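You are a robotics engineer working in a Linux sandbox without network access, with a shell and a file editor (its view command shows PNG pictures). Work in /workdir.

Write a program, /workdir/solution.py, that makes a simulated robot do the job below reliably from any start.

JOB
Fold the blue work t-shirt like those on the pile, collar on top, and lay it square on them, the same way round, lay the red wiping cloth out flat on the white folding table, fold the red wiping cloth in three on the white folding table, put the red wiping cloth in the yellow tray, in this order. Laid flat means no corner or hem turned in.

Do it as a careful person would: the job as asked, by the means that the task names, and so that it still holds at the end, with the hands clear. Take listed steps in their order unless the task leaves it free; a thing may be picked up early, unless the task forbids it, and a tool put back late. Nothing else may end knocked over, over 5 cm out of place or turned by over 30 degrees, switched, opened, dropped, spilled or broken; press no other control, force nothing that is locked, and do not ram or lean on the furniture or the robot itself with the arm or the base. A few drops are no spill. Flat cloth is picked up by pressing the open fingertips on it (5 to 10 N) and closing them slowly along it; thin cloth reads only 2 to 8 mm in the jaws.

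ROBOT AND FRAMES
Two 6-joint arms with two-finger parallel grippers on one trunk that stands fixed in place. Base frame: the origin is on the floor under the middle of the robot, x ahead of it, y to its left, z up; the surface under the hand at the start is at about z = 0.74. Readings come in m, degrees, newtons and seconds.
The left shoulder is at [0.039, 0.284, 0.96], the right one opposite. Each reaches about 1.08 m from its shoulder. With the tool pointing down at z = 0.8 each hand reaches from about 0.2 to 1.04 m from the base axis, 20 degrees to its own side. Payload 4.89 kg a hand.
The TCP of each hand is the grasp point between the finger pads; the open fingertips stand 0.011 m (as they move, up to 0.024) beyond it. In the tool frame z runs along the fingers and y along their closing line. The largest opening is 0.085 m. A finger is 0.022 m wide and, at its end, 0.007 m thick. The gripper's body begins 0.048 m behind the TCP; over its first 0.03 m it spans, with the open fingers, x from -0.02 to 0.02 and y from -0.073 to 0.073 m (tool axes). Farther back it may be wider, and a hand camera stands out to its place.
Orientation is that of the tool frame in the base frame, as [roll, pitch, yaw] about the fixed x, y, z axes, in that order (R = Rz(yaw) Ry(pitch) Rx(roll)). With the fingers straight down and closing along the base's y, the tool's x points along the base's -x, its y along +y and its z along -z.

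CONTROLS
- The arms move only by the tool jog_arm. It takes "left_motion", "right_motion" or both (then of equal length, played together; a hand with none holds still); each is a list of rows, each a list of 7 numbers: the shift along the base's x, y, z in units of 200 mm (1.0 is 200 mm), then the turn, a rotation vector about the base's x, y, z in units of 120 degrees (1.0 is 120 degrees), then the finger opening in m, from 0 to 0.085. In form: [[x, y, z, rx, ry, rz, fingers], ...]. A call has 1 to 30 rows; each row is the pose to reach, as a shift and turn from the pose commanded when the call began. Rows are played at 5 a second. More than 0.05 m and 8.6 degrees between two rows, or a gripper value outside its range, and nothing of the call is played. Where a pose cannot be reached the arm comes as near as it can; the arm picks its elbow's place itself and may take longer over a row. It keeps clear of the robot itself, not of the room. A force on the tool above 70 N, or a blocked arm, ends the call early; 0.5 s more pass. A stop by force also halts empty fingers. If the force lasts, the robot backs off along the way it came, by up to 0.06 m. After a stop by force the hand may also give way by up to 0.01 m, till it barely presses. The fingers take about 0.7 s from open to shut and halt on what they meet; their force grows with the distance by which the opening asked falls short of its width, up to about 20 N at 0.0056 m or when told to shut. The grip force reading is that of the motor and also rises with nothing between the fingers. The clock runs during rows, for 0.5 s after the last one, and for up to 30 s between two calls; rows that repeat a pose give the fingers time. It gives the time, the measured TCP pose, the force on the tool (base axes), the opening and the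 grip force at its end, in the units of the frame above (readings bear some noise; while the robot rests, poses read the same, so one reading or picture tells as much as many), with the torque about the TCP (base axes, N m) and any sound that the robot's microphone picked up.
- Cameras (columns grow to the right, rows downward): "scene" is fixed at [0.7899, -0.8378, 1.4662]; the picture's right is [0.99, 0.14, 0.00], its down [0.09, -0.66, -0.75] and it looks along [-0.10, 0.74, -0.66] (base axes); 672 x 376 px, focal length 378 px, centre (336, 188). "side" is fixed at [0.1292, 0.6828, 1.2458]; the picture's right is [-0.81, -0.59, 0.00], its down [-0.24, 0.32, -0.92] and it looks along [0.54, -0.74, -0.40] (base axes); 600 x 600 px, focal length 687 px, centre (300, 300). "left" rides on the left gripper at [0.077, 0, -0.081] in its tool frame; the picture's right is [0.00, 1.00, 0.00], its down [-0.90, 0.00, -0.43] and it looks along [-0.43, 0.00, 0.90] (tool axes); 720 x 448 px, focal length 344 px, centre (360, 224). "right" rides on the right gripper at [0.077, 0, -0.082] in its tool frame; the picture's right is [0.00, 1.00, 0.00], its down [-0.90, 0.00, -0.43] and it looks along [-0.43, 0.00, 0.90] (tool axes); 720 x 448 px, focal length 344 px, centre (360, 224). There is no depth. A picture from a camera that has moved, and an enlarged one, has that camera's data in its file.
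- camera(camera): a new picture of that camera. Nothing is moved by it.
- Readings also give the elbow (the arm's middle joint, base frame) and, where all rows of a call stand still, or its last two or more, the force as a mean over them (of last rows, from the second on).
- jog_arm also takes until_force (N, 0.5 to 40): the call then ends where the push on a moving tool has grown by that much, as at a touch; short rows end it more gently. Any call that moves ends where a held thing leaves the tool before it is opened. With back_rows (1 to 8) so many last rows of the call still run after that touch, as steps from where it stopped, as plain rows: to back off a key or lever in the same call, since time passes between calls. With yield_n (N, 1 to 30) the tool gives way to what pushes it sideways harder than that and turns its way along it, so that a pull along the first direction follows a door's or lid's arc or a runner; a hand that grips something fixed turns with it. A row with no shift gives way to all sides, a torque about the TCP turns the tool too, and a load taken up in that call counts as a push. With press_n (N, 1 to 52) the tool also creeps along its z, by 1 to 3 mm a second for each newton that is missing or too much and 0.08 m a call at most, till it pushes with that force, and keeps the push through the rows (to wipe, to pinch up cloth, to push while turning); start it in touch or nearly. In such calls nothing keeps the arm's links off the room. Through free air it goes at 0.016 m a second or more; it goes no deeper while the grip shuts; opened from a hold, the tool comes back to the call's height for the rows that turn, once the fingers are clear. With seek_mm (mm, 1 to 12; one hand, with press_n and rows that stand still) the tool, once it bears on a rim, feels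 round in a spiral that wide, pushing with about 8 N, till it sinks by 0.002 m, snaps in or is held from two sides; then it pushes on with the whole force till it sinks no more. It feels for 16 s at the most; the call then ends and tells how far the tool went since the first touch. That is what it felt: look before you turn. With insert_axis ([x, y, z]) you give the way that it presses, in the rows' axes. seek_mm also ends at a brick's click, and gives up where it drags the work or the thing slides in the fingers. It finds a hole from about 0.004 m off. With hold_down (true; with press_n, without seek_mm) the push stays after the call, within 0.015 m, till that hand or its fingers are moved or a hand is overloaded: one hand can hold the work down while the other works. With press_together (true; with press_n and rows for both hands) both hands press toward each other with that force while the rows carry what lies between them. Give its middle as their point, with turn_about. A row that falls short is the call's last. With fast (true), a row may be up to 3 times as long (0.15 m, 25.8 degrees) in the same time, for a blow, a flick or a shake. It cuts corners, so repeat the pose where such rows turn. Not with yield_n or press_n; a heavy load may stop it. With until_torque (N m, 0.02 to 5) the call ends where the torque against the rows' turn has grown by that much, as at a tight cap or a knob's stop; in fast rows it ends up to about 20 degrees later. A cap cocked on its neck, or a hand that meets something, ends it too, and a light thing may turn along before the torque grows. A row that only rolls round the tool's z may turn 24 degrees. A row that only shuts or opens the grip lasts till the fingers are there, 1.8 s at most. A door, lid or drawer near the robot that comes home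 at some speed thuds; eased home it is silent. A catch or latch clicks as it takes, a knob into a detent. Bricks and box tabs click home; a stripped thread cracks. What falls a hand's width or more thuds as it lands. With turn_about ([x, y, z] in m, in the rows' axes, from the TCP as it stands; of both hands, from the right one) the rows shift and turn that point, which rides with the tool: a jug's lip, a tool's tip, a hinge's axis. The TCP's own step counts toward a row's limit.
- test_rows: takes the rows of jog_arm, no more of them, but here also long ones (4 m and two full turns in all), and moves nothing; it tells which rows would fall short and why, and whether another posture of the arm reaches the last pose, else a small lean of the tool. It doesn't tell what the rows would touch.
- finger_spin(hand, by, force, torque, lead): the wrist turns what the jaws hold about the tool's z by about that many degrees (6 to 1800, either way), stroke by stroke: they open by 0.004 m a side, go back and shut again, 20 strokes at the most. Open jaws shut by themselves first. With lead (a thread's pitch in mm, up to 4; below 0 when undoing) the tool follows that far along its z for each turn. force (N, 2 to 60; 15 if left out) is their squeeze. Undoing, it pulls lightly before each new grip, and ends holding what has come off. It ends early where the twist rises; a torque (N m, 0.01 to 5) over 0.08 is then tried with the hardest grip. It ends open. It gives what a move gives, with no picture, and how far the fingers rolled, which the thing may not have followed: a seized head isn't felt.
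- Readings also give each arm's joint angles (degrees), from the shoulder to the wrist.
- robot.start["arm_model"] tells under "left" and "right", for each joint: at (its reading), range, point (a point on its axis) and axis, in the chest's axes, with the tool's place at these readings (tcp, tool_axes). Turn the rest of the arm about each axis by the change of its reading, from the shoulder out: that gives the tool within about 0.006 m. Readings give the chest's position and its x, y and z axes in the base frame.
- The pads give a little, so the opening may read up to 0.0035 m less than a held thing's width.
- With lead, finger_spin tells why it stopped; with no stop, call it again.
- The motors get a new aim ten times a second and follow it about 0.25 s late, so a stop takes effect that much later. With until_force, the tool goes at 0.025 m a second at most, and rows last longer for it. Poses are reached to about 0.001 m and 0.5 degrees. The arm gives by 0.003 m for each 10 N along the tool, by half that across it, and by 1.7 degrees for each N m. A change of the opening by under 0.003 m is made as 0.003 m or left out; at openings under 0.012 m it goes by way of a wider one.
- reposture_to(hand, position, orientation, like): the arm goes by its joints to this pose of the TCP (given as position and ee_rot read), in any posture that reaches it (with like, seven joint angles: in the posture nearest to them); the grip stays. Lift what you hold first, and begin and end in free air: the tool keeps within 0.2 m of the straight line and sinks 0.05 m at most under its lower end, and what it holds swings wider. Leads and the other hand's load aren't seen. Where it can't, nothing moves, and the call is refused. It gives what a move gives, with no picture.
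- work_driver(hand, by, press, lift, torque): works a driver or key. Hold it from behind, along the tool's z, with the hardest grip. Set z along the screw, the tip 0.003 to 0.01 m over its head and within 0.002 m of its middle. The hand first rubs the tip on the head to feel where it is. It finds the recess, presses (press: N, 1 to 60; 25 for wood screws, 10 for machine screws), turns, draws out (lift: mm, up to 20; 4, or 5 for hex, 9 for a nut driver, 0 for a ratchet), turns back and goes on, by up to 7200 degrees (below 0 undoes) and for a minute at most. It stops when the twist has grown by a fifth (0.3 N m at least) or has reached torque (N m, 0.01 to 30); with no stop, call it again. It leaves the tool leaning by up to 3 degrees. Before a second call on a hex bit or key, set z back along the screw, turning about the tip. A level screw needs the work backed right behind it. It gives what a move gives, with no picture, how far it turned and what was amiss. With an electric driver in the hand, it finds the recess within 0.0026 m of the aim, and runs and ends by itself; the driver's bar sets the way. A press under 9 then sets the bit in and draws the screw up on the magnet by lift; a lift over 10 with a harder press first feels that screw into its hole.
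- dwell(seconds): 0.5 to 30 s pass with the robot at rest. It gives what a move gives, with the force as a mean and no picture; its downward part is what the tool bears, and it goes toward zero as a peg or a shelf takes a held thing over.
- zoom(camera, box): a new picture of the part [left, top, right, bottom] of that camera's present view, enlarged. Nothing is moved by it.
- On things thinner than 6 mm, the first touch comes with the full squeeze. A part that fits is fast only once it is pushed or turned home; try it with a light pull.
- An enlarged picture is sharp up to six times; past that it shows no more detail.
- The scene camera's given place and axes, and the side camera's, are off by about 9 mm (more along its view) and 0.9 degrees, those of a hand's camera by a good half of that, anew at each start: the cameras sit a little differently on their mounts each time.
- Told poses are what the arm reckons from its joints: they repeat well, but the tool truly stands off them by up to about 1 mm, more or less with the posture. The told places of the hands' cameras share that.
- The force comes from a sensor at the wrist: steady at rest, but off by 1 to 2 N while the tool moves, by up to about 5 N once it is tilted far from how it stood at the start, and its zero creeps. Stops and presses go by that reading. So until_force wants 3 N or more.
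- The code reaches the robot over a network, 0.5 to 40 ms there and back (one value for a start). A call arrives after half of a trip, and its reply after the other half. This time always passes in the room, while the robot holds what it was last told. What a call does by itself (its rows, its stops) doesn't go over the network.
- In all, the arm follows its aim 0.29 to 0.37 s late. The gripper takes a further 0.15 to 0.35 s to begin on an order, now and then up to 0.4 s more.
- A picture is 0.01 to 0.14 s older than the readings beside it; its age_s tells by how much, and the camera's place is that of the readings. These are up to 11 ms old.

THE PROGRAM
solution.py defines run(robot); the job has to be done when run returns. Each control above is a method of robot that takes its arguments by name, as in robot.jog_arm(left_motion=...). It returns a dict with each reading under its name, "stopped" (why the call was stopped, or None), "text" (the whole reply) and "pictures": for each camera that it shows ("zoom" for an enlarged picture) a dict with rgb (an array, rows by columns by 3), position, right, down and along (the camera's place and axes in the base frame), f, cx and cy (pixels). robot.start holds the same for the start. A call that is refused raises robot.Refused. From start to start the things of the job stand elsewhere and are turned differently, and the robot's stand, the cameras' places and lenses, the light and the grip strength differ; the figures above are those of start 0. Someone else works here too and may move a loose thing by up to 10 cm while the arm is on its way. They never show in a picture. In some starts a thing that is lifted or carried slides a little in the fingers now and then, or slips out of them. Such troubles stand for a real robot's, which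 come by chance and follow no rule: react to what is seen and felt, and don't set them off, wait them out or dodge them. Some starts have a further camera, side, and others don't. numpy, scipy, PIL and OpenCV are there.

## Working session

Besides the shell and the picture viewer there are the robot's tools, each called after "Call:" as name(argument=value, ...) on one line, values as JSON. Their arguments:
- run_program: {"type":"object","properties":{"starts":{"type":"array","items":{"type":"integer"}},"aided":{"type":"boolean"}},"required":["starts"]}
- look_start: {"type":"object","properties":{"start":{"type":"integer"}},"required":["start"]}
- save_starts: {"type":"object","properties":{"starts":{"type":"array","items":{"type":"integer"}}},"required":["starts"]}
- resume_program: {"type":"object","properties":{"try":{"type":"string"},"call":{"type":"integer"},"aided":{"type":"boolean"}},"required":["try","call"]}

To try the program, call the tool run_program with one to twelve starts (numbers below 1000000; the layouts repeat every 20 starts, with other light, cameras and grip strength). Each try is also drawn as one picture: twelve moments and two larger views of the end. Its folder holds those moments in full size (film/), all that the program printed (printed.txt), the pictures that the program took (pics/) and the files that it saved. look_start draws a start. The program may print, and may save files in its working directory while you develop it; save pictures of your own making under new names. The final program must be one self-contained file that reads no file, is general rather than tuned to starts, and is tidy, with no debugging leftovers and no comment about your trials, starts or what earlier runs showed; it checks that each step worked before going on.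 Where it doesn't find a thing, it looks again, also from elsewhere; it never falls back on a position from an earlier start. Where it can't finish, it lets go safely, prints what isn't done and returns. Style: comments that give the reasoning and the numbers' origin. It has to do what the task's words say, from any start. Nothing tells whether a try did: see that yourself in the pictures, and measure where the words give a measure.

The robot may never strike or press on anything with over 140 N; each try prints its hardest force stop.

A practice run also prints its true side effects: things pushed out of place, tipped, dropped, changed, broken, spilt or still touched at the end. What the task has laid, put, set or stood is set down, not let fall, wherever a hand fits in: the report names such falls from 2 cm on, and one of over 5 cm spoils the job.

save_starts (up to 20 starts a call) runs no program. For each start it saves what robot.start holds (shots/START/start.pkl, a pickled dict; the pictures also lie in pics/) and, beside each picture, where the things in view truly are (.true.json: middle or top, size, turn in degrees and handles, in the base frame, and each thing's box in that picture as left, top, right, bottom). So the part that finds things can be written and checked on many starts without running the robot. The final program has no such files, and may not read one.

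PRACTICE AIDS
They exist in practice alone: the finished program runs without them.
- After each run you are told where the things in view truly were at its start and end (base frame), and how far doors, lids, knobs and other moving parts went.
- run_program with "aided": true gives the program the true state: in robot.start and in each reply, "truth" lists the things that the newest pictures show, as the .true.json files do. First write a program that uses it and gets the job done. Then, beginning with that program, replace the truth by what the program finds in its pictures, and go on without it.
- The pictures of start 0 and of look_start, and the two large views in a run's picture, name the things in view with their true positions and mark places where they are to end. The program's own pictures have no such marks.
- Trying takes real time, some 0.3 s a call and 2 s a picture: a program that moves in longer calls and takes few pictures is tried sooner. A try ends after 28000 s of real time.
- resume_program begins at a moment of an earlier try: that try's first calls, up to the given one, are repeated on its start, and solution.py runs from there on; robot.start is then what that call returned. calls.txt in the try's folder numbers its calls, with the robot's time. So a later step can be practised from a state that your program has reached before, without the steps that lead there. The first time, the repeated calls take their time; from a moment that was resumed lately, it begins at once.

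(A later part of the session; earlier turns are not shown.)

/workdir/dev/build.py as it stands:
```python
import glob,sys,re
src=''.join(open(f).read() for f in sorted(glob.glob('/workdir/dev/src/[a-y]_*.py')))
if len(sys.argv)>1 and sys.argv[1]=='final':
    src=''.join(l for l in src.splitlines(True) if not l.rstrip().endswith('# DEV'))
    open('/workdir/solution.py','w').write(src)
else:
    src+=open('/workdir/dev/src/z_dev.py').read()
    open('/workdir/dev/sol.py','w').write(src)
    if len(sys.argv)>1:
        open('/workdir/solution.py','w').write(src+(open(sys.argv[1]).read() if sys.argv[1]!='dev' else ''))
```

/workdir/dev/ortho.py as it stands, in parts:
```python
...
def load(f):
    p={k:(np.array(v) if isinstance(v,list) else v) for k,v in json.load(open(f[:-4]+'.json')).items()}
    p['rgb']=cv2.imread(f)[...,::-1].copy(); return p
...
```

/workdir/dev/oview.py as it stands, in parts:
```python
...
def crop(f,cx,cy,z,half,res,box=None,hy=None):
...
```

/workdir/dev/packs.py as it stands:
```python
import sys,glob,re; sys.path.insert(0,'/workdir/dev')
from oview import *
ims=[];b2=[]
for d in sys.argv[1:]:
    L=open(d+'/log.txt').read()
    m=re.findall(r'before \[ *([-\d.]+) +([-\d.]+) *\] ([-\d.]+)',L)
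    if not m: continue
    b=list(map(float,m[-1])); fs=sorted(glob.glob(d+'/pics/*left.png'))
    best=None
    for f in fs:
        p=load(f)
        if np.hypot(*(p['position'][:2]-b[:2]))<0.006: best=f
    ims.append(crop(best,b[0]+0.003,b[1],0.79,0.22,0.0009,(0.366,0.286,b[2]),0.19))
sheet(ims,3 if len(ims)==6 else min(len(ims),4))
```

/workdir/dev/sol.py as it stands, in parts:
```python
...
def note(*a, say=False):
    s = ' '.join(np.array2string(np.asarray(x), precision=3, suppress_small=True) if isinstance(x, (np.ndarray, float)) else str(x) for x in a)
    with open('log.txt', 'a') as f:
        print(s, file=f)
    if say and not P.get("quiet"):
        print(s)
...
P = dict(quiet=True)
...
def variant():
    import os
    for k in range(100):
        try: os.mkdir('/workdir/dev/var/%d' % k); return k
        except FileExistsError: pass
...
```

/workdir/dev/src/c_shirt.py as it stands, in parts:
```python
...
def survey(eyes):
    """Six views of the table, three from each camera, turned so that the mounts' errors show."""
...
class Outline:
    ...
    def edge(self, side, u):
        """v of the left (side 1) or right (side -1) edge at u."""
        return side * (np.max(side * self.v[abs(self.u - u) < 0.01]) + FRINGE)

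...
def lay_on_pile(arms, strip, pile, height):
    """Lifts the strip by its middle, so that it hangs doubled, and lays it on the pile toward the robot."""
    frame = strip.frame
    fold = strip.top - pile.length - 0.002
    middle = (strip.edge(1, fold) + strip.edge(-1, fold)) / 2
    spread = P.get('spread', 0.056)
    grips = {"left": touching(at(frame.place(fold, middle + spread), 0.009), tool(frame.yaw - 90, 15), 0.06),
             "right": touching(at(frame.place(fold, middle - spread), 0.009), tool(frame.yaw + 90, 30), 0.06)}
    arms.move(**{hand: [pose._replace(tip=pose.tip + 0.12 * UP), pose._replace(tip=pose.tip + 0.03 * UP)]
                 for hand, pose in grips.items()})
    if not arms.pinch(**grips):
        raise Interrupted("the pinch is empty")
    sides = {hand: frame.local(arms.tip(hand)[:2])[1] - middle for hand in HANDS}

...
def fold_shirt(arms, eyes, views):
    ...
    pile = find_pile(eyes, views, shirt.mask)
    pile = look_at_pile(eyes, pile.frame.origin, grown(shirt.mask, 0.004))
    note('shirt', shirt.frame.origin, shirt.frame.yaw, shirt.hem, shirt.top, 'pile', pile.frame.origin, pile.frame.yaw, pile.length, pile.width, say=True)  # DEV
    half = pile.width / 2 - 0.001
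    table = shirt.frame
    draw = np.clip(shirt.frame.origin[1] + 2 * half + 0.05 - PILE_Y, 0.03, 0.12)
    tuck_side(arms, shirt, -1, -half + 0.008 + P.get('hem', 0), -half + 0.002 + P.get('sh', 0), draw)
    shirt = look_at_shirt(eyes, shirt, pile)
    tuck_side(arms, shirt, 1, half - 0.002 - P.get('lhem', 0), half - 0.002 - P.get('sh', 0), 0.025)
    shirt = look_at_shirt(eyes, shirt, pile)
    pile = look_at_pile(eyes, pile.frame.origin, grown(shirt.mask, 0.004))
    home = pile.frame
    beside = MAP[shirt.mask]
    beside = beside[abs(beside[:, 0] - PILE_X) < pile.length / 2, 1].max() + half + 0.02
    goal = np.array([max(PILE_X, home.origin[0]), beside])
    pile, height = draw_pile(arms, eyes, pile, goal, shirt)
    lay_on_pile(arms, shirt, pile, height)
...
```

Call:
run_program(starts=[12,13,14,15,16,17,18,19,20,21,22,23], aided=true)

```text
start 12: the program ran to its end; ended at 130 s after 57 calls; force stops 0; side effects: tee pile was pushed out of place; picture: runs/060_start12/film.png
truly, at the start (base frame, m): blue work t-shirt middle [0.718, 0.21, 0.742], its own corners (two of the hem, then the upper outer ends) [[0.351, 0.459, 0.742], [0.351, -0.039, 0.742], [0.9, -0.152, 0.741], [0.9, 0.572, 0.741]], the middle of its top edge [1.032, 0.21, 0.742], 100% lying open; red wiping cloth middle [0.582, -0.16, 0.757], its own corners [[0.522, -0.105, 0.741], [0.476, -0.196, 0.741], [0.714, -0.207, 0.773], [0.578, -0.05, 0.741]], 33% lying open; white folding table top [0.705, 0.212, 0.74], turned 90.0 degrees; wiper tray top [0.855, -0.295, 0.744], turned -90.0 degrees; yellow tray middle [0.855, -0.295, 0.755], turned -90.0 degrees; folded blue t-shirt middle [0.539, 0.655, 0.769], turned -90.0 degrees; green lead middle [0.571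, -0.56, 0.743]; green plug middle [0.461, -0.528, 0.747], turned 90.0 degrees; folded blue t-shirt middle [0.545, 0.661, 0.75], turned -93.0 degrees
truly, at the end (base frame, m): blue work t-shirt middle [0.516, 0.442, 0.791], its own corners (two of the hem, then the upper outer ends) [[0.665, 0.495, 0.791], [0.663, 0.407, 0.795], [0.59, 0.437, 0.784], [0.603, 0.404, 0.802]], the middle of its top edge [0.696, 0.46, 0.781], 28% lying open; red wiping cloth middle [0.582, -0.16, 0.757], its own corners [[0.522, -0.105, 0.741], [0.476, -0.196, 0.741], [0.714, -0.207, 0.773], [0.578, -0.05, 0.741]], 33% lying open; white folding table top [0.705, 0.212, 0.74], turned 90.0 degrees; wiper tray top [0.855, -0.295, 0.744], turned -90.0 degrees; green plug middle [0.461, -0.528, 0.747], turned 90.0 degrees; green plug middle [0.461, -0.592, 0.747], turned 90.0 degrees; green lead middle [0.571, -0.56, 0.743]

start 13: the program ran to its end; ended at 120 s after 50 calls; force stops 0; side effects: tee pile was pushed out of place; picture: runs/060_start13/film.png
truly, at the start (base frame, m): blue work t-shirt middle [0.568, 0.11, 0.742], its own corners (two of the hem, then the upper outer ends) [[0.201, 0.359, 0.742], [0.201, -0.139, 0.742], [0.75, -0.252, 0.741], [0.75, 0.472, 0.741]], the middle of its top edge [0.882, 0.11, 0.742], 100% lying open; red wiping cloth middle [0.433, -0.26, 0.756], its own corners [[0.372, -0.206, 0.741], [0.326, -0.296, 0.741], [0.564, -0.299, 0.741], [0.429, -0.152, 0.741]], 34% lying open; white folding table top [0.555, 0.112, 0.74], turned 90.0 degrees; wiper tray top [0.774, -0.466, 0.744], turned -177.0 degrees; yellow tray middle [0.774, -0.466, 0.755], turned -177.0 degrees
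truly, at the end (base frame, m): blue work t-shirt middle [0.486, 0.38, 0.792], its own corners (two of the hem, then the upper outer ends) [[0.636, 0.445, 0.787], [0.657, 0.317, 0.792], [0.565, 0.391, 0.784], [0.561, 0.333, 0.8]], the middle of its top edge [0.662, 0.391, 0.781], 28% lying open; red wiping cloth middle [0.433, -0.26, 0.756], its own corners [[0.372, -0.206, 0.741], [0.326, -0.296, 0.741], [0.564, -0.299, 0.741], [0.429, -0.152, 0.741]], 34% lying open; white folding table top [0.555, 0.112, 0.74], turned 90.0 degrees; wiper tray top [0.774, -0.466, 0.744], turned -177.0 degrees; green plug middle [0.311, -0.628, 0.747], turned 90.0 degrees

start 14: the program ran to its end; ended at 123 s after 50 calls; force stops 0; side effects: tee pile was pushed out of place; picture: runs/060_start14/film.png
truly, at the start (base frame, m): blue work t-shirt middle [0.718, 0.16, 0.742], its own corners (two of the hem, then the upper outer ends) [[0.351, 0.409, 0.742], [0.351, -0.089, 0.742], [0.901, -0.202, 0.741], [0.9, 0.522, 0.741]], the middle of its top edge [1.031, 0.16, 0.742], 100% lying open; red wiping cloth middle [0.583, -0.209, 0.756], its own corners [[0.522, -0.156, 0.741], [0.476, -0.246, 0.741], [0.714, -0.249, 0.741], [0.579, -0.102, 0.741]], 34% lying open; white folding table top [0.705, 0.163, 0.74], turned 90.0 degrees; wiper tray top [0.883, -0.418, 0.744], turned 87.0 degrees; yellow tray middle [0.883, -0.418, 0.755], turned 87.0 degrees; green lead middle [0.571, -0.61, 0.743]; green plug middle [0.461, -0.578, 0.747], turned 90.0 degrees; folded blue t-shirt middle [0.555, 0.613, 0.769], turned -89.0 degrees
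truly, at the end (base frame, m): blue work t-shirt middle [0.54, 0.446, 0.792], its own corners (two of the hem, then the upper outer ends) [[0.696, 0.527, 0.786], [0.674, 0.408, 0.79], [0.62, 0.473, 0.785], [0.625, 0.412, 0.808]], the middle of its top edge [0.718, 0.443, 0.781], 28% lying open; red wiping cloth middle [0.583, -0.209, 0.756], its own corners [[0.522, -0.156, 0.741], [0.476, -0.246, 0.741], [0.714, -0.249, 0.741], [0.579, -0.102, 0.741]], 34% lying open; white folding table top [0.705, 0.163, 0.74], turned 90.0 degrees; wiper tray top [0.883, -0.418, 0.744], turned 87.0 degrees; green plug middle [0.461, -0.578, 0.747], turned 90.0 degrees

start 15: the program ran to its end; ended at 116 s after 50 calls; force stops 0; side effects: tee pile was pushed out of place; picture: runs/060_start15/film.png
truly, at the start (base frame, m): blue work t-shirt middle [0.668, 0.21, 0.742], its own corners (two of the hem, then the upper outer ends) [[0.301, 0.459, 0.742], [0.301, -0.039, 0.742], [0.851, -0.152, 0.741], [0.85, 0.572, 0.741]], the middle of its top edge [0.981, 0.21, 0.742], 100% lying open; red wiping cloth middle [0.533, -0.159, 0.756], its own corners [[0.472, -0.106, 0.741], [0.426, -0.196, 0.741], [0.664, -0.199, 0.741], [0.529, -0.052, 0.741]], 34% lying open; white folding table top [0.655, 0.213, 0.74], turned 90.0 degrees; wiper tray top [0.847, -0.373, 0.744], turned 18.0 degrees; yellow tray middle [0.847, -0.373, 0.755], turned 18.0 degrees; green lead middle [0.521, -0.56, 0.743]; green plug middle [0.411, -0.528, 0.747], turned 90.0 degrees; green plug middle [0.411, -0.592, 0.747], turned 90.0 degrees
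truly, at the end (base frame, m): blue work t-shirt middle [0.499, 0.423, 0.792], its own corners (two of the hem, then the upper outer ends) [[0.643, 0.49, 0.788], [0.654, 0.398, 0.788], [0.583, 0.431, 0.784], [0.587, 0.404, 0.795]], the middle of its top edge [0.677, 0.434, 0.781], 28% lying open; red wiping cloth middle [0.533, -0.159, 0.756], its own corners [[0.472, -0.106, 0.741], [0.426, -0.196, 0.741], [0.664, -0.199, 0.741], [0.529, -0.052, 0.741]], 34% lying open; white folding table top [0.655, 0.213, 0.74], turned 90.0 degrees; wiper tray top [0.847, -0.373, 0.744], turned 18.0 degrees; green plug middle [0.411, -0.528, 0.747], turned 90.0 degrees; green plug middle [0.411, -0.592, 0.747], turned 90.0 degrees; green lead middle [0.521, -0.56, 0.743]

start 16: the program ran to its end; ended at 123 s after 57 calls; force stops 0; side effects: tee pile was pushed out of place; picture: runs/060_start16/film.png
truly, at the start (base frame, m): blue work t-shirt middle [0.618, 0.06, 0.742], its own corners (two of the hem, then the upper outer ends) [[0.251, 0.309, 0.742], [0.251, -0.189, 0.742], [0.8, -0.302, 0.741], [0.8, 0.422, 0.741]], the middle of its top edge [0.932, 0.06, 0.742], 100% lying open; red wiping cloth middle [0.482, -0.31, 0.757], its own corners [[0.422, -0.255, 0.741], [0.376, -0.346, 0.741], [0.614, -0.357, 0.773], [0.478, -0.2, 0.741]], 33% lying open; white folding table top [0.605, 0.062, 0.74], turned 90.0 degrees; wiper tray top [0.755, -0.445, 0.744], turned -90.0 degrees; yellow tray middle [0.755, -0.445, 0.755], turned -90.0 degrees; green lead middle [0.471, -0.71, 0.743]; green plug middle [0.361, -0.678, 0.747], turned 90.0 degrees
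truly, at the end (base frame, m): blue work t-shirt middle [0.5, 0.347, 0.791], its own corners (two of the hem, then the upper outer ends) [[0.658, 0.411, 0.792], [0.642, 0.323, 0.795], [0.587, 0.377, 0.784], [0.574, 0.288, 0.793]], the middle of its top edge [0.678, 0.347, 0.781], 28% lying open; red wiping cloth middle [0.482, -0.31, 0.757], its own corners [[0.422, -0.255, 0.741], [0.376, -0.346, 0.741], [0.614, -0.357, 0.773], [0.478, -0.2, 0.741]], 33% lying open; white folding table top [0.605, 0.062, 0.74], turned 90.0 degrees; wiper tray top [0.755, -0.445, 0.744], turned -90.0 degrees

start 17: the program ran to its end; ended at 120 s after 50 calls; force stops 0; side effects: tee pile was pushed out of place; picture: runs/060_start17/film.png
truly, at the start (base frame, m): blue work t-shirt middle [0.668, 0.16, 0.742], its own corners (two of the hem, then the upper outer ends) [[0.301, 0.409, 0.742], [0.301, -0.089, 0.742], [0.85, -0.202, 0.741], [0.85, 0.522, 0.741]], the middle of its top edge [0.982, 0.16, 0.742], 100% lying open; red wiping cloth middle [0.532, -0.21, 0.757], its own corners [[0.472, -0.155, 0.741], [0.426, -0.246, 0.741], [0.664, -0.257, 0.773], [0.528, -0.1, 0.741]], 33% lying open; white folding table top [0.655, 0.162, 0.74], turned 90.0 degrees; wiper tray top [0.805, -0.345, 0.744], turned -90.0 degrees; yellow tray middle [0.805, -0.345, 0.755], turned -90.0 degrees
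truly, at the end (base frame, m): blue work t-shirt middle [0.498, 0.383, 0.792], its own corners (two of the hem, then the upper outer ends) [[0.636, 0.441, 0.788], [0.626, 0.351, 0.796], [0.59, 0.409, 0.8], [0.598, 0.389, 0.8]], the middle of its top edge [0.674, 0.392, 0.781], 29% lying open; red wiping cloth middle [0.532, -0.21, 0.757], its own corners [[0.472, -0.155, 0.741], [0.426, -0.246, 0.741], [0.664, -0.257, 0.773], [0.528, -0.1, 0.741]], 33% lying open; white folding table top [0.655, 0.162, 0.74], turned 90.0 degrees; wiper tray top [0.805, -0.345, 0.744], turned -90.0 degrees; green plug middle [0.411, -0.578, 0.747], turned 90.0 degrees

start 18: the program ran to its end; ended at 131 s after 57 calls; force stops 0; side effects: tee pile was pushed out of place; picture: runs/060_start18/film.png
truly, at the start (base frame, m): blue work t-shirt middle [0.618, 0.16, 0.742], its own corners (two of the hem, then the upper outer ends) [[0.251, 0.409, 0.742], [0.251, -0.089, 0.742], [0.801, -0.202, 0.741], [0.8, 0.522, 0.741]], the middle of its top edge [0.931, 0.16, 0.742], 100% lying open; red wiping cloth middle [0.482, -0.21, 0.757], its own corners [[0.422, -0.155, 0.741], [0.376, -0.246, 0.741], [0.614, -0.257, 0.773], [0.478, -0.1, 0.741]], 33% lying open; white folding table top [0.605, 0.163, 0.74], turned 90.0 degrees; wiper tray top [0.755, -0.345, 0.744], turned -90.0 degrees; yellow tray middle [0.755, -0.345, 0.755], turned -90.0 degrees
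truly, at the end (base frame, m): blue work t-shirt middle [0.499, 0.353, 0.791], its own corners (two of the hem, then the upper outer ends) [[0.639, 0.423, 0.787], [0.647, 0.349, 0.793], [0.569, 0.373, 0.787], [0.609, 0.337, 0.799]], the middle of its top edge [0.676, 0.364, 0.781], 28% lying open; red wiping cloth middle [0.482, -0.21, 0.757], its own corners [[0.422, -0.155, 0.741], [0.376, -0.246, 0.741], [0.614, -0.257, 0.773], [0.478, -0.1, 0.741]], 33% lying open; white folding table top [0.605, 0.163, 0.74], turned 90.0 degrees; wiper tray top [0.755, -0.345, 0.744], turned -90.0 degrees; green plug middle [0.361, -0.578, 0.747], turned 90.0 degrees; green lead middle [0.471, -0.61, 0.743]; green plug middle [0.361, -0.642, 0.747], turned 90.0 degrees

start 19: the program ran to its end; ended at 136 s after 57 calls; force stops 0; side effects: tee pile was pushed out of place; picture: runs/060_start19/film.png
truly, at the start (base frame, m): blue work t-shirt middle [0.568, 0.11, 0.742], its own corners (two of the hem, then the upper outer ends) [[0.201, 0.359, 0.742], [0.201, -0.139, 0.742], [0.75, -0.252, 0.741], [0.75, 0.472, 0.741]], the middle of its top edge [0.882, 0.11, 0.742], 100% lying open; red wiping cloth middle [0.432, -0.26, 0.757], its own corners [[0.372, -0.205, 0.741], [0.326, -0.296, 0.741], [0.564, -0.307, 0.773], [0.428, -0.15, 0.741]], 33% lying open; white folding table top [0.555, 0.112, 0.74], turned 90.0 degrees; wiper tray top [0.705, -0.395, 0.744], turned -90.0 degrees; yellow tray middle [0.705, -0.395, 0.755], turned -90.0 degrees
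truly, at the end (base frame, m): blue work t-shirt middle [0.502, 0.353, 0.793], its own corners (two of the hem, then the upper outer ends) [[0.644, 0.422, 0.787], [0.673, 0.272, 0.786], [0.576, 0.341, 0.799], [0.591, 0.367, 0.794]], the middle of its top edge [0.677, 0.376, 0.781], 28% lying open; red wiping cloth middle [0.432, -0.26, 0.757], its own corners [[0.372, -0.205, 0.741], [0.326, -0.296, 0.741], [0.564, -0.307, 0.773], [0.428, -0.15, 0.741]], 33% lying open; white folding table top [0.555, 0.112, 0.74], turned 90.0 degrees; wiper tray top [0.705, -0.395, 0.744], turned -90.0 degrees; yellow tray middle [0.705, -0.395, 0.755], turned -90.0 degrees; green plug middle [0.311, -0.628, 0.747], turned 90.0 degrees

start 20: the program ran to its end; ended at 120 s after 50 calls; force stops 0; side effects: tee pile was pushed out of place; picture: runs/060_start20/film.png
truly, at the start (base frame, m): blue work t-shirt middle [0.668, 0.21, 0.742], its own corners (two of the hem, then the upper outer ends) [[0.301, 0.459, 0.742], [0.301, -0.039, 0.742], [0.85, -0.152, 0.741], [0.85, 0.572, 0.741]], the middle of its top edge [0.982, 0.21, 0.742], 100% lying open; red wiping cloth middle [0.533, -0.16, 0.756], its own corners [[0.472, -0.106, 0.741], [0.426, -0.196, 0.741], [0.664, -0.199, 0.741], [0.529, -0.052, 0.741]], 34% lying open; white folding table top [0.655, 0.212, 0.74], turned 90.0 degrees; wiper tray top [0.839, -0.328, 0.744], turned -83.0 degrees; yellow tray middle [0.839, -0.328, 0.755], turned -83.0 degrees; folded blue t-shirt middle [0.494, 0.646, 0.769], turned -87.0 degrees
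truly, at the end (base frame, m): blue work t-shirt middle [0.497, 0.414, 0.792], its own corners (two of the hem, then the upper outer ends) [[0.644, 0.482, 0.788], [0.638, 0.388, 0.791], [0.577, 0.413, 0.785], [0.575, 0.368, 0.803]], the middle of its top edge [0.677, 0.424, 0.781], 28% lying open; red wiping cloth middle [0.533, -0.16, 0.756], its own corners [[0.472, -0.106, 0.741], [0.426, -0.196, 0.741], [0.664, -0.199, 0.741], [0.529, -0.052, 0.741]], 34% lying open; white folding table top [0.655, 0.212, 0.74], turned 90.0 degrees; wiper tray top [0.839, -0.328, 0.744], turned -83.0 degrees; green plug middle [0.411, -0.528, 0.747], turned 90.0 degrees; green plug middle [0.411, -0.592, 0.747], turned 90.0 degrees; green lead middle [0.521, -0.56, 0.743]

start 21: the program ran to its end; ended at 124 s after 57 calls; force stops 0; side effects: tee pile was pushed out of place; picture: runs/060_start21/film.png
truly, at the start (base frame, m): blue work t-shirt middle [0.618, 0.11, 0.742], its own corners (two of the hem, then the upper outer ends) [[0.251, 0.359, 0.742], [0.251, -0.139, 0.742], [0.8, -0.252, 0.741], [0.8, 0.472, 0.741]], the middle of its top edge [0.932, 0.11, 0.742], 100% lying open; red wiping cloth middle [0.483, -0.26, 0.756], its own corners [[0.422, -0.206, 0.741], [0.376, -0.296, 0.741], [0.614, -0.299, 0.741], [0.479, -0.152, 0.741]], 34% lying open; white folding table top [0.605, 0.112, 0.74], turned 90.0 degrees; wiper tray top [0.688, -0.458, 0.744], turned -86.0 degrees; yellow tray middle [0.688, -0.458, 0.755], turned -86.0 degrees; green lead middle [0.471, -0.66, 0.743]; green plug middle [0.361, -0.628, 0.747], turned 90.0 degrees
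truly, at the end (base frame, m): blue work t-shirt middle [0.5, 0.362, 0.792], its own corners (two of the hem, then the upper outer ends) [[0.643, 0.4, 0.786], [0.639, 0.329, 0.788], [0.59, 0.363, 0.787], [0.587, 0.365, 0.805]], the middle of its top edge [0.676, 0.399, 0.781], 29% lying open; red wiping cloth middle [0.483, -0.26, 0.756], its own corners [[0.422, -0.206, 0.741], [0.376, -0.296, 0.741], [0.614, -0.299, 0.741], [0.479, -0.152, 0.741]], 34% lying open; white folding table top [0.605, 0.112, 0.74], turned 90.0 degrees; wiper tray top [0.688, -0.458, 0.744], turned -86.0 degrees; green plug middle [0.361, -0.628, 0.747], turned 90.0 degrees; yellow tray middle [0.688, -0.458, 0.755], turned -86.0 degrees

start 22: the program ran to its end; ended at 116 s after 50 calls; force stops 0; side effects: tee pile was pushed out of place; picture: runs/060_start22/film.png
truly, at the start (base frame, m): blue work t-shirt middle [0.618, 0.16, 0.742], its own corners (two of the hem, then the upper outer ends) [[0.251, 0.409, 0.742], [0.251, -0.089, 0.742], [0.801, -0.202, 0.741], [0.8, 0.522, 0.741]], the middle of its top edge [0.931, 0.16, 0.742], 100% lying open; red wiping cloth middle [0.482, -0.21, 0.757], its own corners [[0.422, -0.155, 0.741], [0.376, -0.246, 0.741], [0.614, -0.257, 0.773], [0.478, -0.1, 0.741]], 33% lying open; white folding table top [0.605, 0.163, 0.74], turned 90.0 degrees; wiper tray top [0.755, -0.345, 0.744], turned -90.0 degrees; yellow tray middle [0.755, -0.345, 0.755], turned -90.0 degrees
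truly, at the end (base frame, m): blue work t-shirt middle [0.501, 0.375, 0.792], its own corners (two of the hem, then the upper outer ends) [[0.642, 0.458, 0.784], [0.647, 0.326, 0.792], [0.578, 0.402, 0.784], [0.594, 0.354, 0.802]], the middle of its top edge [0.68, 0.393, 0.781], 28% lying open; red wiping cloth middle [0.482, -0.21, 0.757], its own corners [[0.422, -0.155, 0.741], [0.376, -0.246, 0.741], [0.614, -0.257, 0.773], [0.478, -0.1, 0.741]], 33% lying open; white folding table top [0.605, 0.163, 0.74], turned 90.0 degrees; wiper tray top [0.755, -0.345, 0.744], turned -90.0 degrees; green plug middle [0.361, -0.578, 0.747], turned 90.0 degrees; green lead middle [0.471, -0.61, 0.743]

start 23: the program ran to its end; ended at 129 s after 57 calls; force stops 0; side effects: tee pile was pushed out of place; picture: runs/060_start23/film.png
truly, at the start (base frame, m): blue work t-shirt middle [0.668, 0.26, 0.742], its own corners (two of the hem, then the upper outer ends) [[0.301, 0.509, 0.742], [0.301, 0.011, 0.742], [0.85, -0.102, 0.741], [0.85, 0.622, 0.741]], the middle of its top edge [0.982, 0.26, 0.742], 100% lying open; red wiping cloth middle [0.532, -0.11, 0.757], its own corners [[0.472, -0.055, 0.741], [0.426, -0.146, 0.741], [0.664, -0.157, 0.773], [0.528, 0.0, 0.741]], 33% lying open; white folding table top [0.655, 0.262, 0.74], turned 90.0 degrees; wiper tray top [0.805, -0.245, 0.744], turned -90.0 degrees; yellow tray middle [0.805, -0.245, 0.755], turned -90.0 degrees; green lead middle [0.521, -0.51, 0.743]; green plug middle [0.411, -0.478, 0.747], turned 90.0 degrees
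truly, at the end (base frame, m): blue work t-shirt middle [0.497, 0.46, 0.792], its own corners (two of the hem, then the upper outer ends) [[0.635, 0.533, 0.785], [0.663, 0.411, 0.785], [0.574, 0.458, 0.787], [0.583, 0.455, 0.801]], the middle of its top edge [0.673, 0.485, 0.781], 28% lying open; red wiping cloth middle [0.532, -0.11, 0.757], its own corners [[0.472, -0.055, 0.741], [0.426, -0.146, 0.741], [0.664, -0.157, 0.773], [0.528, 0.0, 0.741]], 33% lying open; white folding table top [0.655, 0.262, 0.74], turned 90.0 degrees; wiper tray top [0.805, -0.245, 0.744], turned -90.0 degrees; green plug middle [0.411, -0.478, 0.747], turned 90.0 degrees; green plug middle [0.411, -0.542, 0.747], turned 90.0 degrees; green lead middle [0.521, -0.51, 0.743]; yellow plug middle [0.411, -0.638, 0.747], turned 90.0 degrees
```

```bash
cd /workdir; python3 dev/build.py; D=$(grep -H "^variant" runs/060_*/log.txt | sed 's/\/log.txt:variant//' | sort -k2,2 -s | cut -d' ' -f1); grep -H "^variant" runs/060_*/log.txt | sed 's/\/log.txt:variant//' | sort -k2,2 -s | cut -d' ' -f1,2 | cut -c10- | tr '\n' ';'; sed -i 's/0.22,0.0009/0.21,0.001/' dev/packs.py; python3 dev/packs.py $D
```

```text
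start15 0;start16 0;start17 0;start12 1;start21 1;start23 1;start18 2;start19 2;start20 2;start13 3;start14 3;start22 3;
```

View /workdir/dev/m.png

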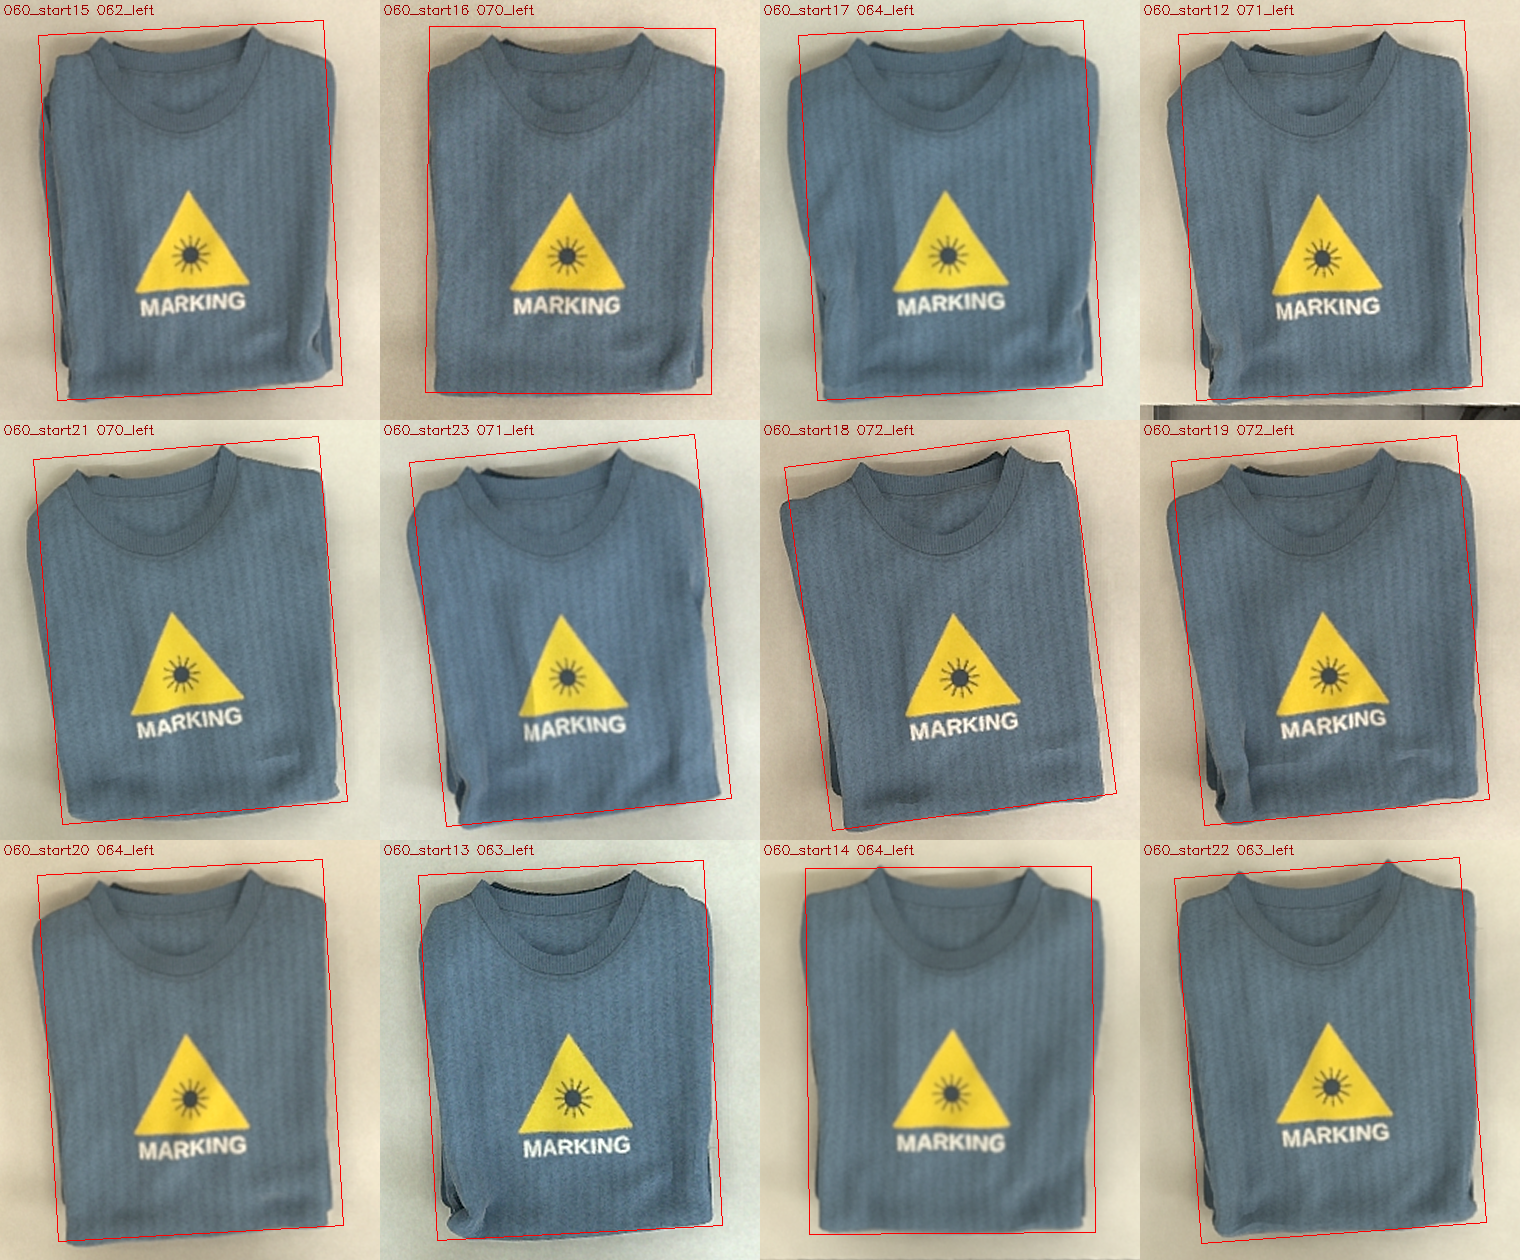

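```bash
cd /workdir; cat > dev/meas.py <<'E'
import sys,glob,re; sys.path.insert(0,'/workdir/dev')
from oview import *
for d in sys.argv[1:]:
    L=open(d+'/log.txt').read()
    m=re.findall(r'before \[ *([-\d.]+) +([-\d.]+) *\] ([-\d.]+)',L)
    if not m: continue
    b=list(map(float,m[-1])); best=None
    for f in sorted(glob.glob(d+'/pics/*left.png')):
        if np.hypot(*(load(f)['position'][:2]-b[:2]))<0.006: best=f
    im=crop(best,b[0],b[1],0.787,0.24,0.001).astype(float)+6; im[:20]=200
    M=np.log(im[...,0]/im[...,2]); bg=np.median(M[22:60]); M=(M-bg)>0.25
    from scipy import ndimage
    lab,n=ndimage.label(ndimage.binary_opening(M,iterations=2)); M=ndimage.binary_fill_holes(lab==np.argmax(np.bincount(lab.ravel())[1:])+1)
    i,j=np.nonzero(M); x=0.24-i*0.001; y=0.24-j*0.001; c,s=np.cos(np.radians(b[2])),np.sin(np.radians(b[2])); u=x*c+y*s; v=-x*s+y*c
    us=(-0.16,-0.1,0,0.07,0.12)
    e=[(v[abs(u-k)<0.008].max()*1000,v[abs(u-k)<0.008].min()*1000) for k in us]
    st=re.findall(r'edges \[\[(.*?)\]\s*\[(.*?)\]\]',L,re.S)[-1]; w=np.array(st[1].split(),float)-np.array(st[0].split(),float)
    g=re.findall(r"gap ([\d.]+) r .* gap ([\d.]+) \{'press_n': 7",L)[2]
    var=re.findall(r"variant (\d)?.*?'spread': ([\d.]+)",L)
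    print(d[5:],var[0] if var else '','strip',(w*1000).round().astype(int)[[0,1,2,3,5]],'gaps',*g,'| L',*['%d'%a for a,_ in e],'R',*['%d'%-a for _,a in e],'u %d %d'%(u.min()*1000,u.max()*1000))
E
python3 dev/meas.py runs/057_* runs/059_start{7,9,10,0,3,6} runs/060_start{15,16,17,12,21,23,18,19,20,13,14,22}
```

```text
057_start106  strip [298 286 280 278 290] gaps 0.0064 0.0076 | L 134 140 147 151 152 R 134 133 141 144 145 u -187 178
057_start107  strip [274 266 268 266 282] gaps 0.0075 0.0068 | L 128 134 137 137 133 R 131 130 142 150 152 u -182 175
057_start110  strip [290 282 278 278 290] gaps 0.0067 0.0072 | L 137 135 136 138 134 R 137 139 144 146 148 u -186 179
057_start112  strip [262 270 278 278 294] gaps 0.0073 0.0065 | L 136 137 143 155 160 R 133 132 137 141 142 u -185 181
057_start113  strip [276 276 274 270 278] gaps 0.0067 0.0067 | L 135 139 147 151 147 R 136 138 140 145 149 u -186 180
057_start114  strip [274 276 277 272 288] gaps 0.0071 0.0077 | L 133 134 137 133 131 R 131 135 141 146 149 u -187 177
059_start7 ('', '0.066') strip [296 282 280 270 282] gaps 0.0067 0.0071 | L 135 136 135 138 136 R 133 135 137 141 143 u -183 178
059_start9 ('', '0.066') strip [302 292 284 282 292] gaps 0.0063 0.0072 | L 140 138 141 147 145 R 139 137 141 142 141 u -186 177
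059_start10 ('', '0.066') strip [282 276 272 264 278] gaps 0.0079 0.0072 | L 131 137 152 162 155 R 131 132 141 146 148 u -179 180
059_start0 ('', '0.076') strip [290 284 274 266 270] gaps 0.0085 0.0078 | L 132 134 145 150 138 R 137 137 144 147 149 u -183 178
059_start3 ('', '0.076') strip [290 280 274 268 274] gaps 0.0068 0.0065 | L 136 136 145 150 145 R 131 131 142 149 150 u -181 180
059_start6 ('', '0.076') strip [298 276 274 270 274] gaps 0.0067 0.0075 | L 134 142 153 156 147 R 132 135 144 148 148 u -184 172
060_start15 ('0', '0.066') strip [272 270 268 266 278] gaps 0.0080 0.0067 | L 128 133 141 145 140 R 133 132 138 146 150 u -182 180
060_start16 ('0', '0.066') strip [272 270 269 262 272] gaps 0.0072 0.0068 | L 132 133 136 138 142 R 133 131 140 147 151 u -183 179
060_start17 ('0', '0.066') strip [274 266 268 268 284] gaps 0.0084 0.0065 | L 136 135 151 157 155 R 134 133 142 151 153 u -183 179
060_start12 ('1', '0.066') strip [284 270 266 264 276] gaps 0.0068 0.0077 | L 126 132 147 156 156 R 132 131 133 139 138 u -185 176
060_start21 ('1', '0.066') strip [280 276 274 268 278] gaps 0.0065 0.0068 | L 135 141 148 154 152 R 133 138 141 142 143 u -185 183
060_start23 ('1', '0.066') strip [282 278 272 264 272] gaps 0.0072 0.0068 | L 130 134 140 149 152 R 132 131 132 140 143 u -185 176
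060_start18 ('2', '0.07') strip [268 260 264 264 276] gaps 0.0076 0.0073 | L 128 135 138 147 152 R 131 134 138 141 142 u -184 180
060_start19 ('2', '0.07') strip [280 272 270 268 274] gaps 0.0068 0.0075 | L 128 133 141 148 152 R 132 136 148 151 152 u -182 178
060_start20 ('2', '0.07') strip [272 268 268 267 280] gaps 0.0068 0.0065 | L 132 135 138 147 150 R 132 131 135 138 141 u -186 177
060_start13 ('3', '0.07') strip [282 276 274 268 284] gaps 0.0065 0.0067 | L 130 134 137 145 144 R 133 133 142 146 147 u -185 179
060_start14 ('3', '0.07') strip [282 276 276 262 274] gaps 0.0075 0.0075 | L 131 132 136 143 147 R 132 133 146 153 152 u -180 186
060_start22 ('3', '0.07') strip [292 276 268 270 280] gaps 0.0072 0.0068 | L 128 132 139 142 143 R 133 137 144 148 153 u -181 187
```

```bash
cd /workdir; python3 - <<'E'
import json,glob
seen=set()
for f in sorted(glob.glob('shots/*/pics/*.true.json'))+glob.glob('start0/pics/*.true.json'):
    d=json.load(open(f)); d=d if isinstance(d,list) else d.get('things',d)
    for t in d:
        if 'folded' in t['name'] or 'pile' in t['name']:
            k=(t['name'],str(t.get('size')))
            if k not in seen: seen.add(k); print(f,t)
E
grep -h "TRUTH folded" runs/060_start15/log.txt | head -3
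```

```text
shots/12/pics/000_left.true.json {'name': 'folded blue t-shirt', 'centre': [0.539, 0.655, 0.769], 'size': [0.286, 0.372, 0.02], 'yaw': -90.0, 'tilt': 0, 'foot_top_z': [0.76, 0.779], 'box': [584, 0, 720, 151]}
   TRUTH folded bl centre [0.517, 0.42, 0.769] yaw -87.0
   TRUTH folded bl centre [0.523, 0.427, 0.75] yaw -89.0
```

```bash
cd /workdir
python3 - <<'E'
p='dev/src/c_shirt.py'; s=open(p).read()
s=s.replace("spread = P.get('spread', 0.056)","spread = (strip.edge(1, fold) - strip.edge(-1, fold)) / 2 - P.get('spread', 0.075); note('spread', spread)")
s=s.replace("P.get('sh', 0), 0.025)","P.get('sh', 0), P.get('ldraw', 0.025))")
open(p,'w').write(s)
E
cat > dev/e10.py <<'E'

@guarded
def run(arms, eyes):
    k = variant() % 4
    P.update([dict(spread=0.073, ldraw=0.025), dict(spread=0.073, ldraw=0.012), dict(spread=0.078, ldraw=0.025), dict(spread=0.078, ldraw=0.012)][k],
             sh=0.003, hem=-0.006, lhem=-0.004, stop=True)
    note('variant', k, P)
    fold_shirt(arms, eyes, survey(eyes))
E
rm -rf dev/var/*; python3 dev/build.py dev/e10.py
```

```text
(no output)
```

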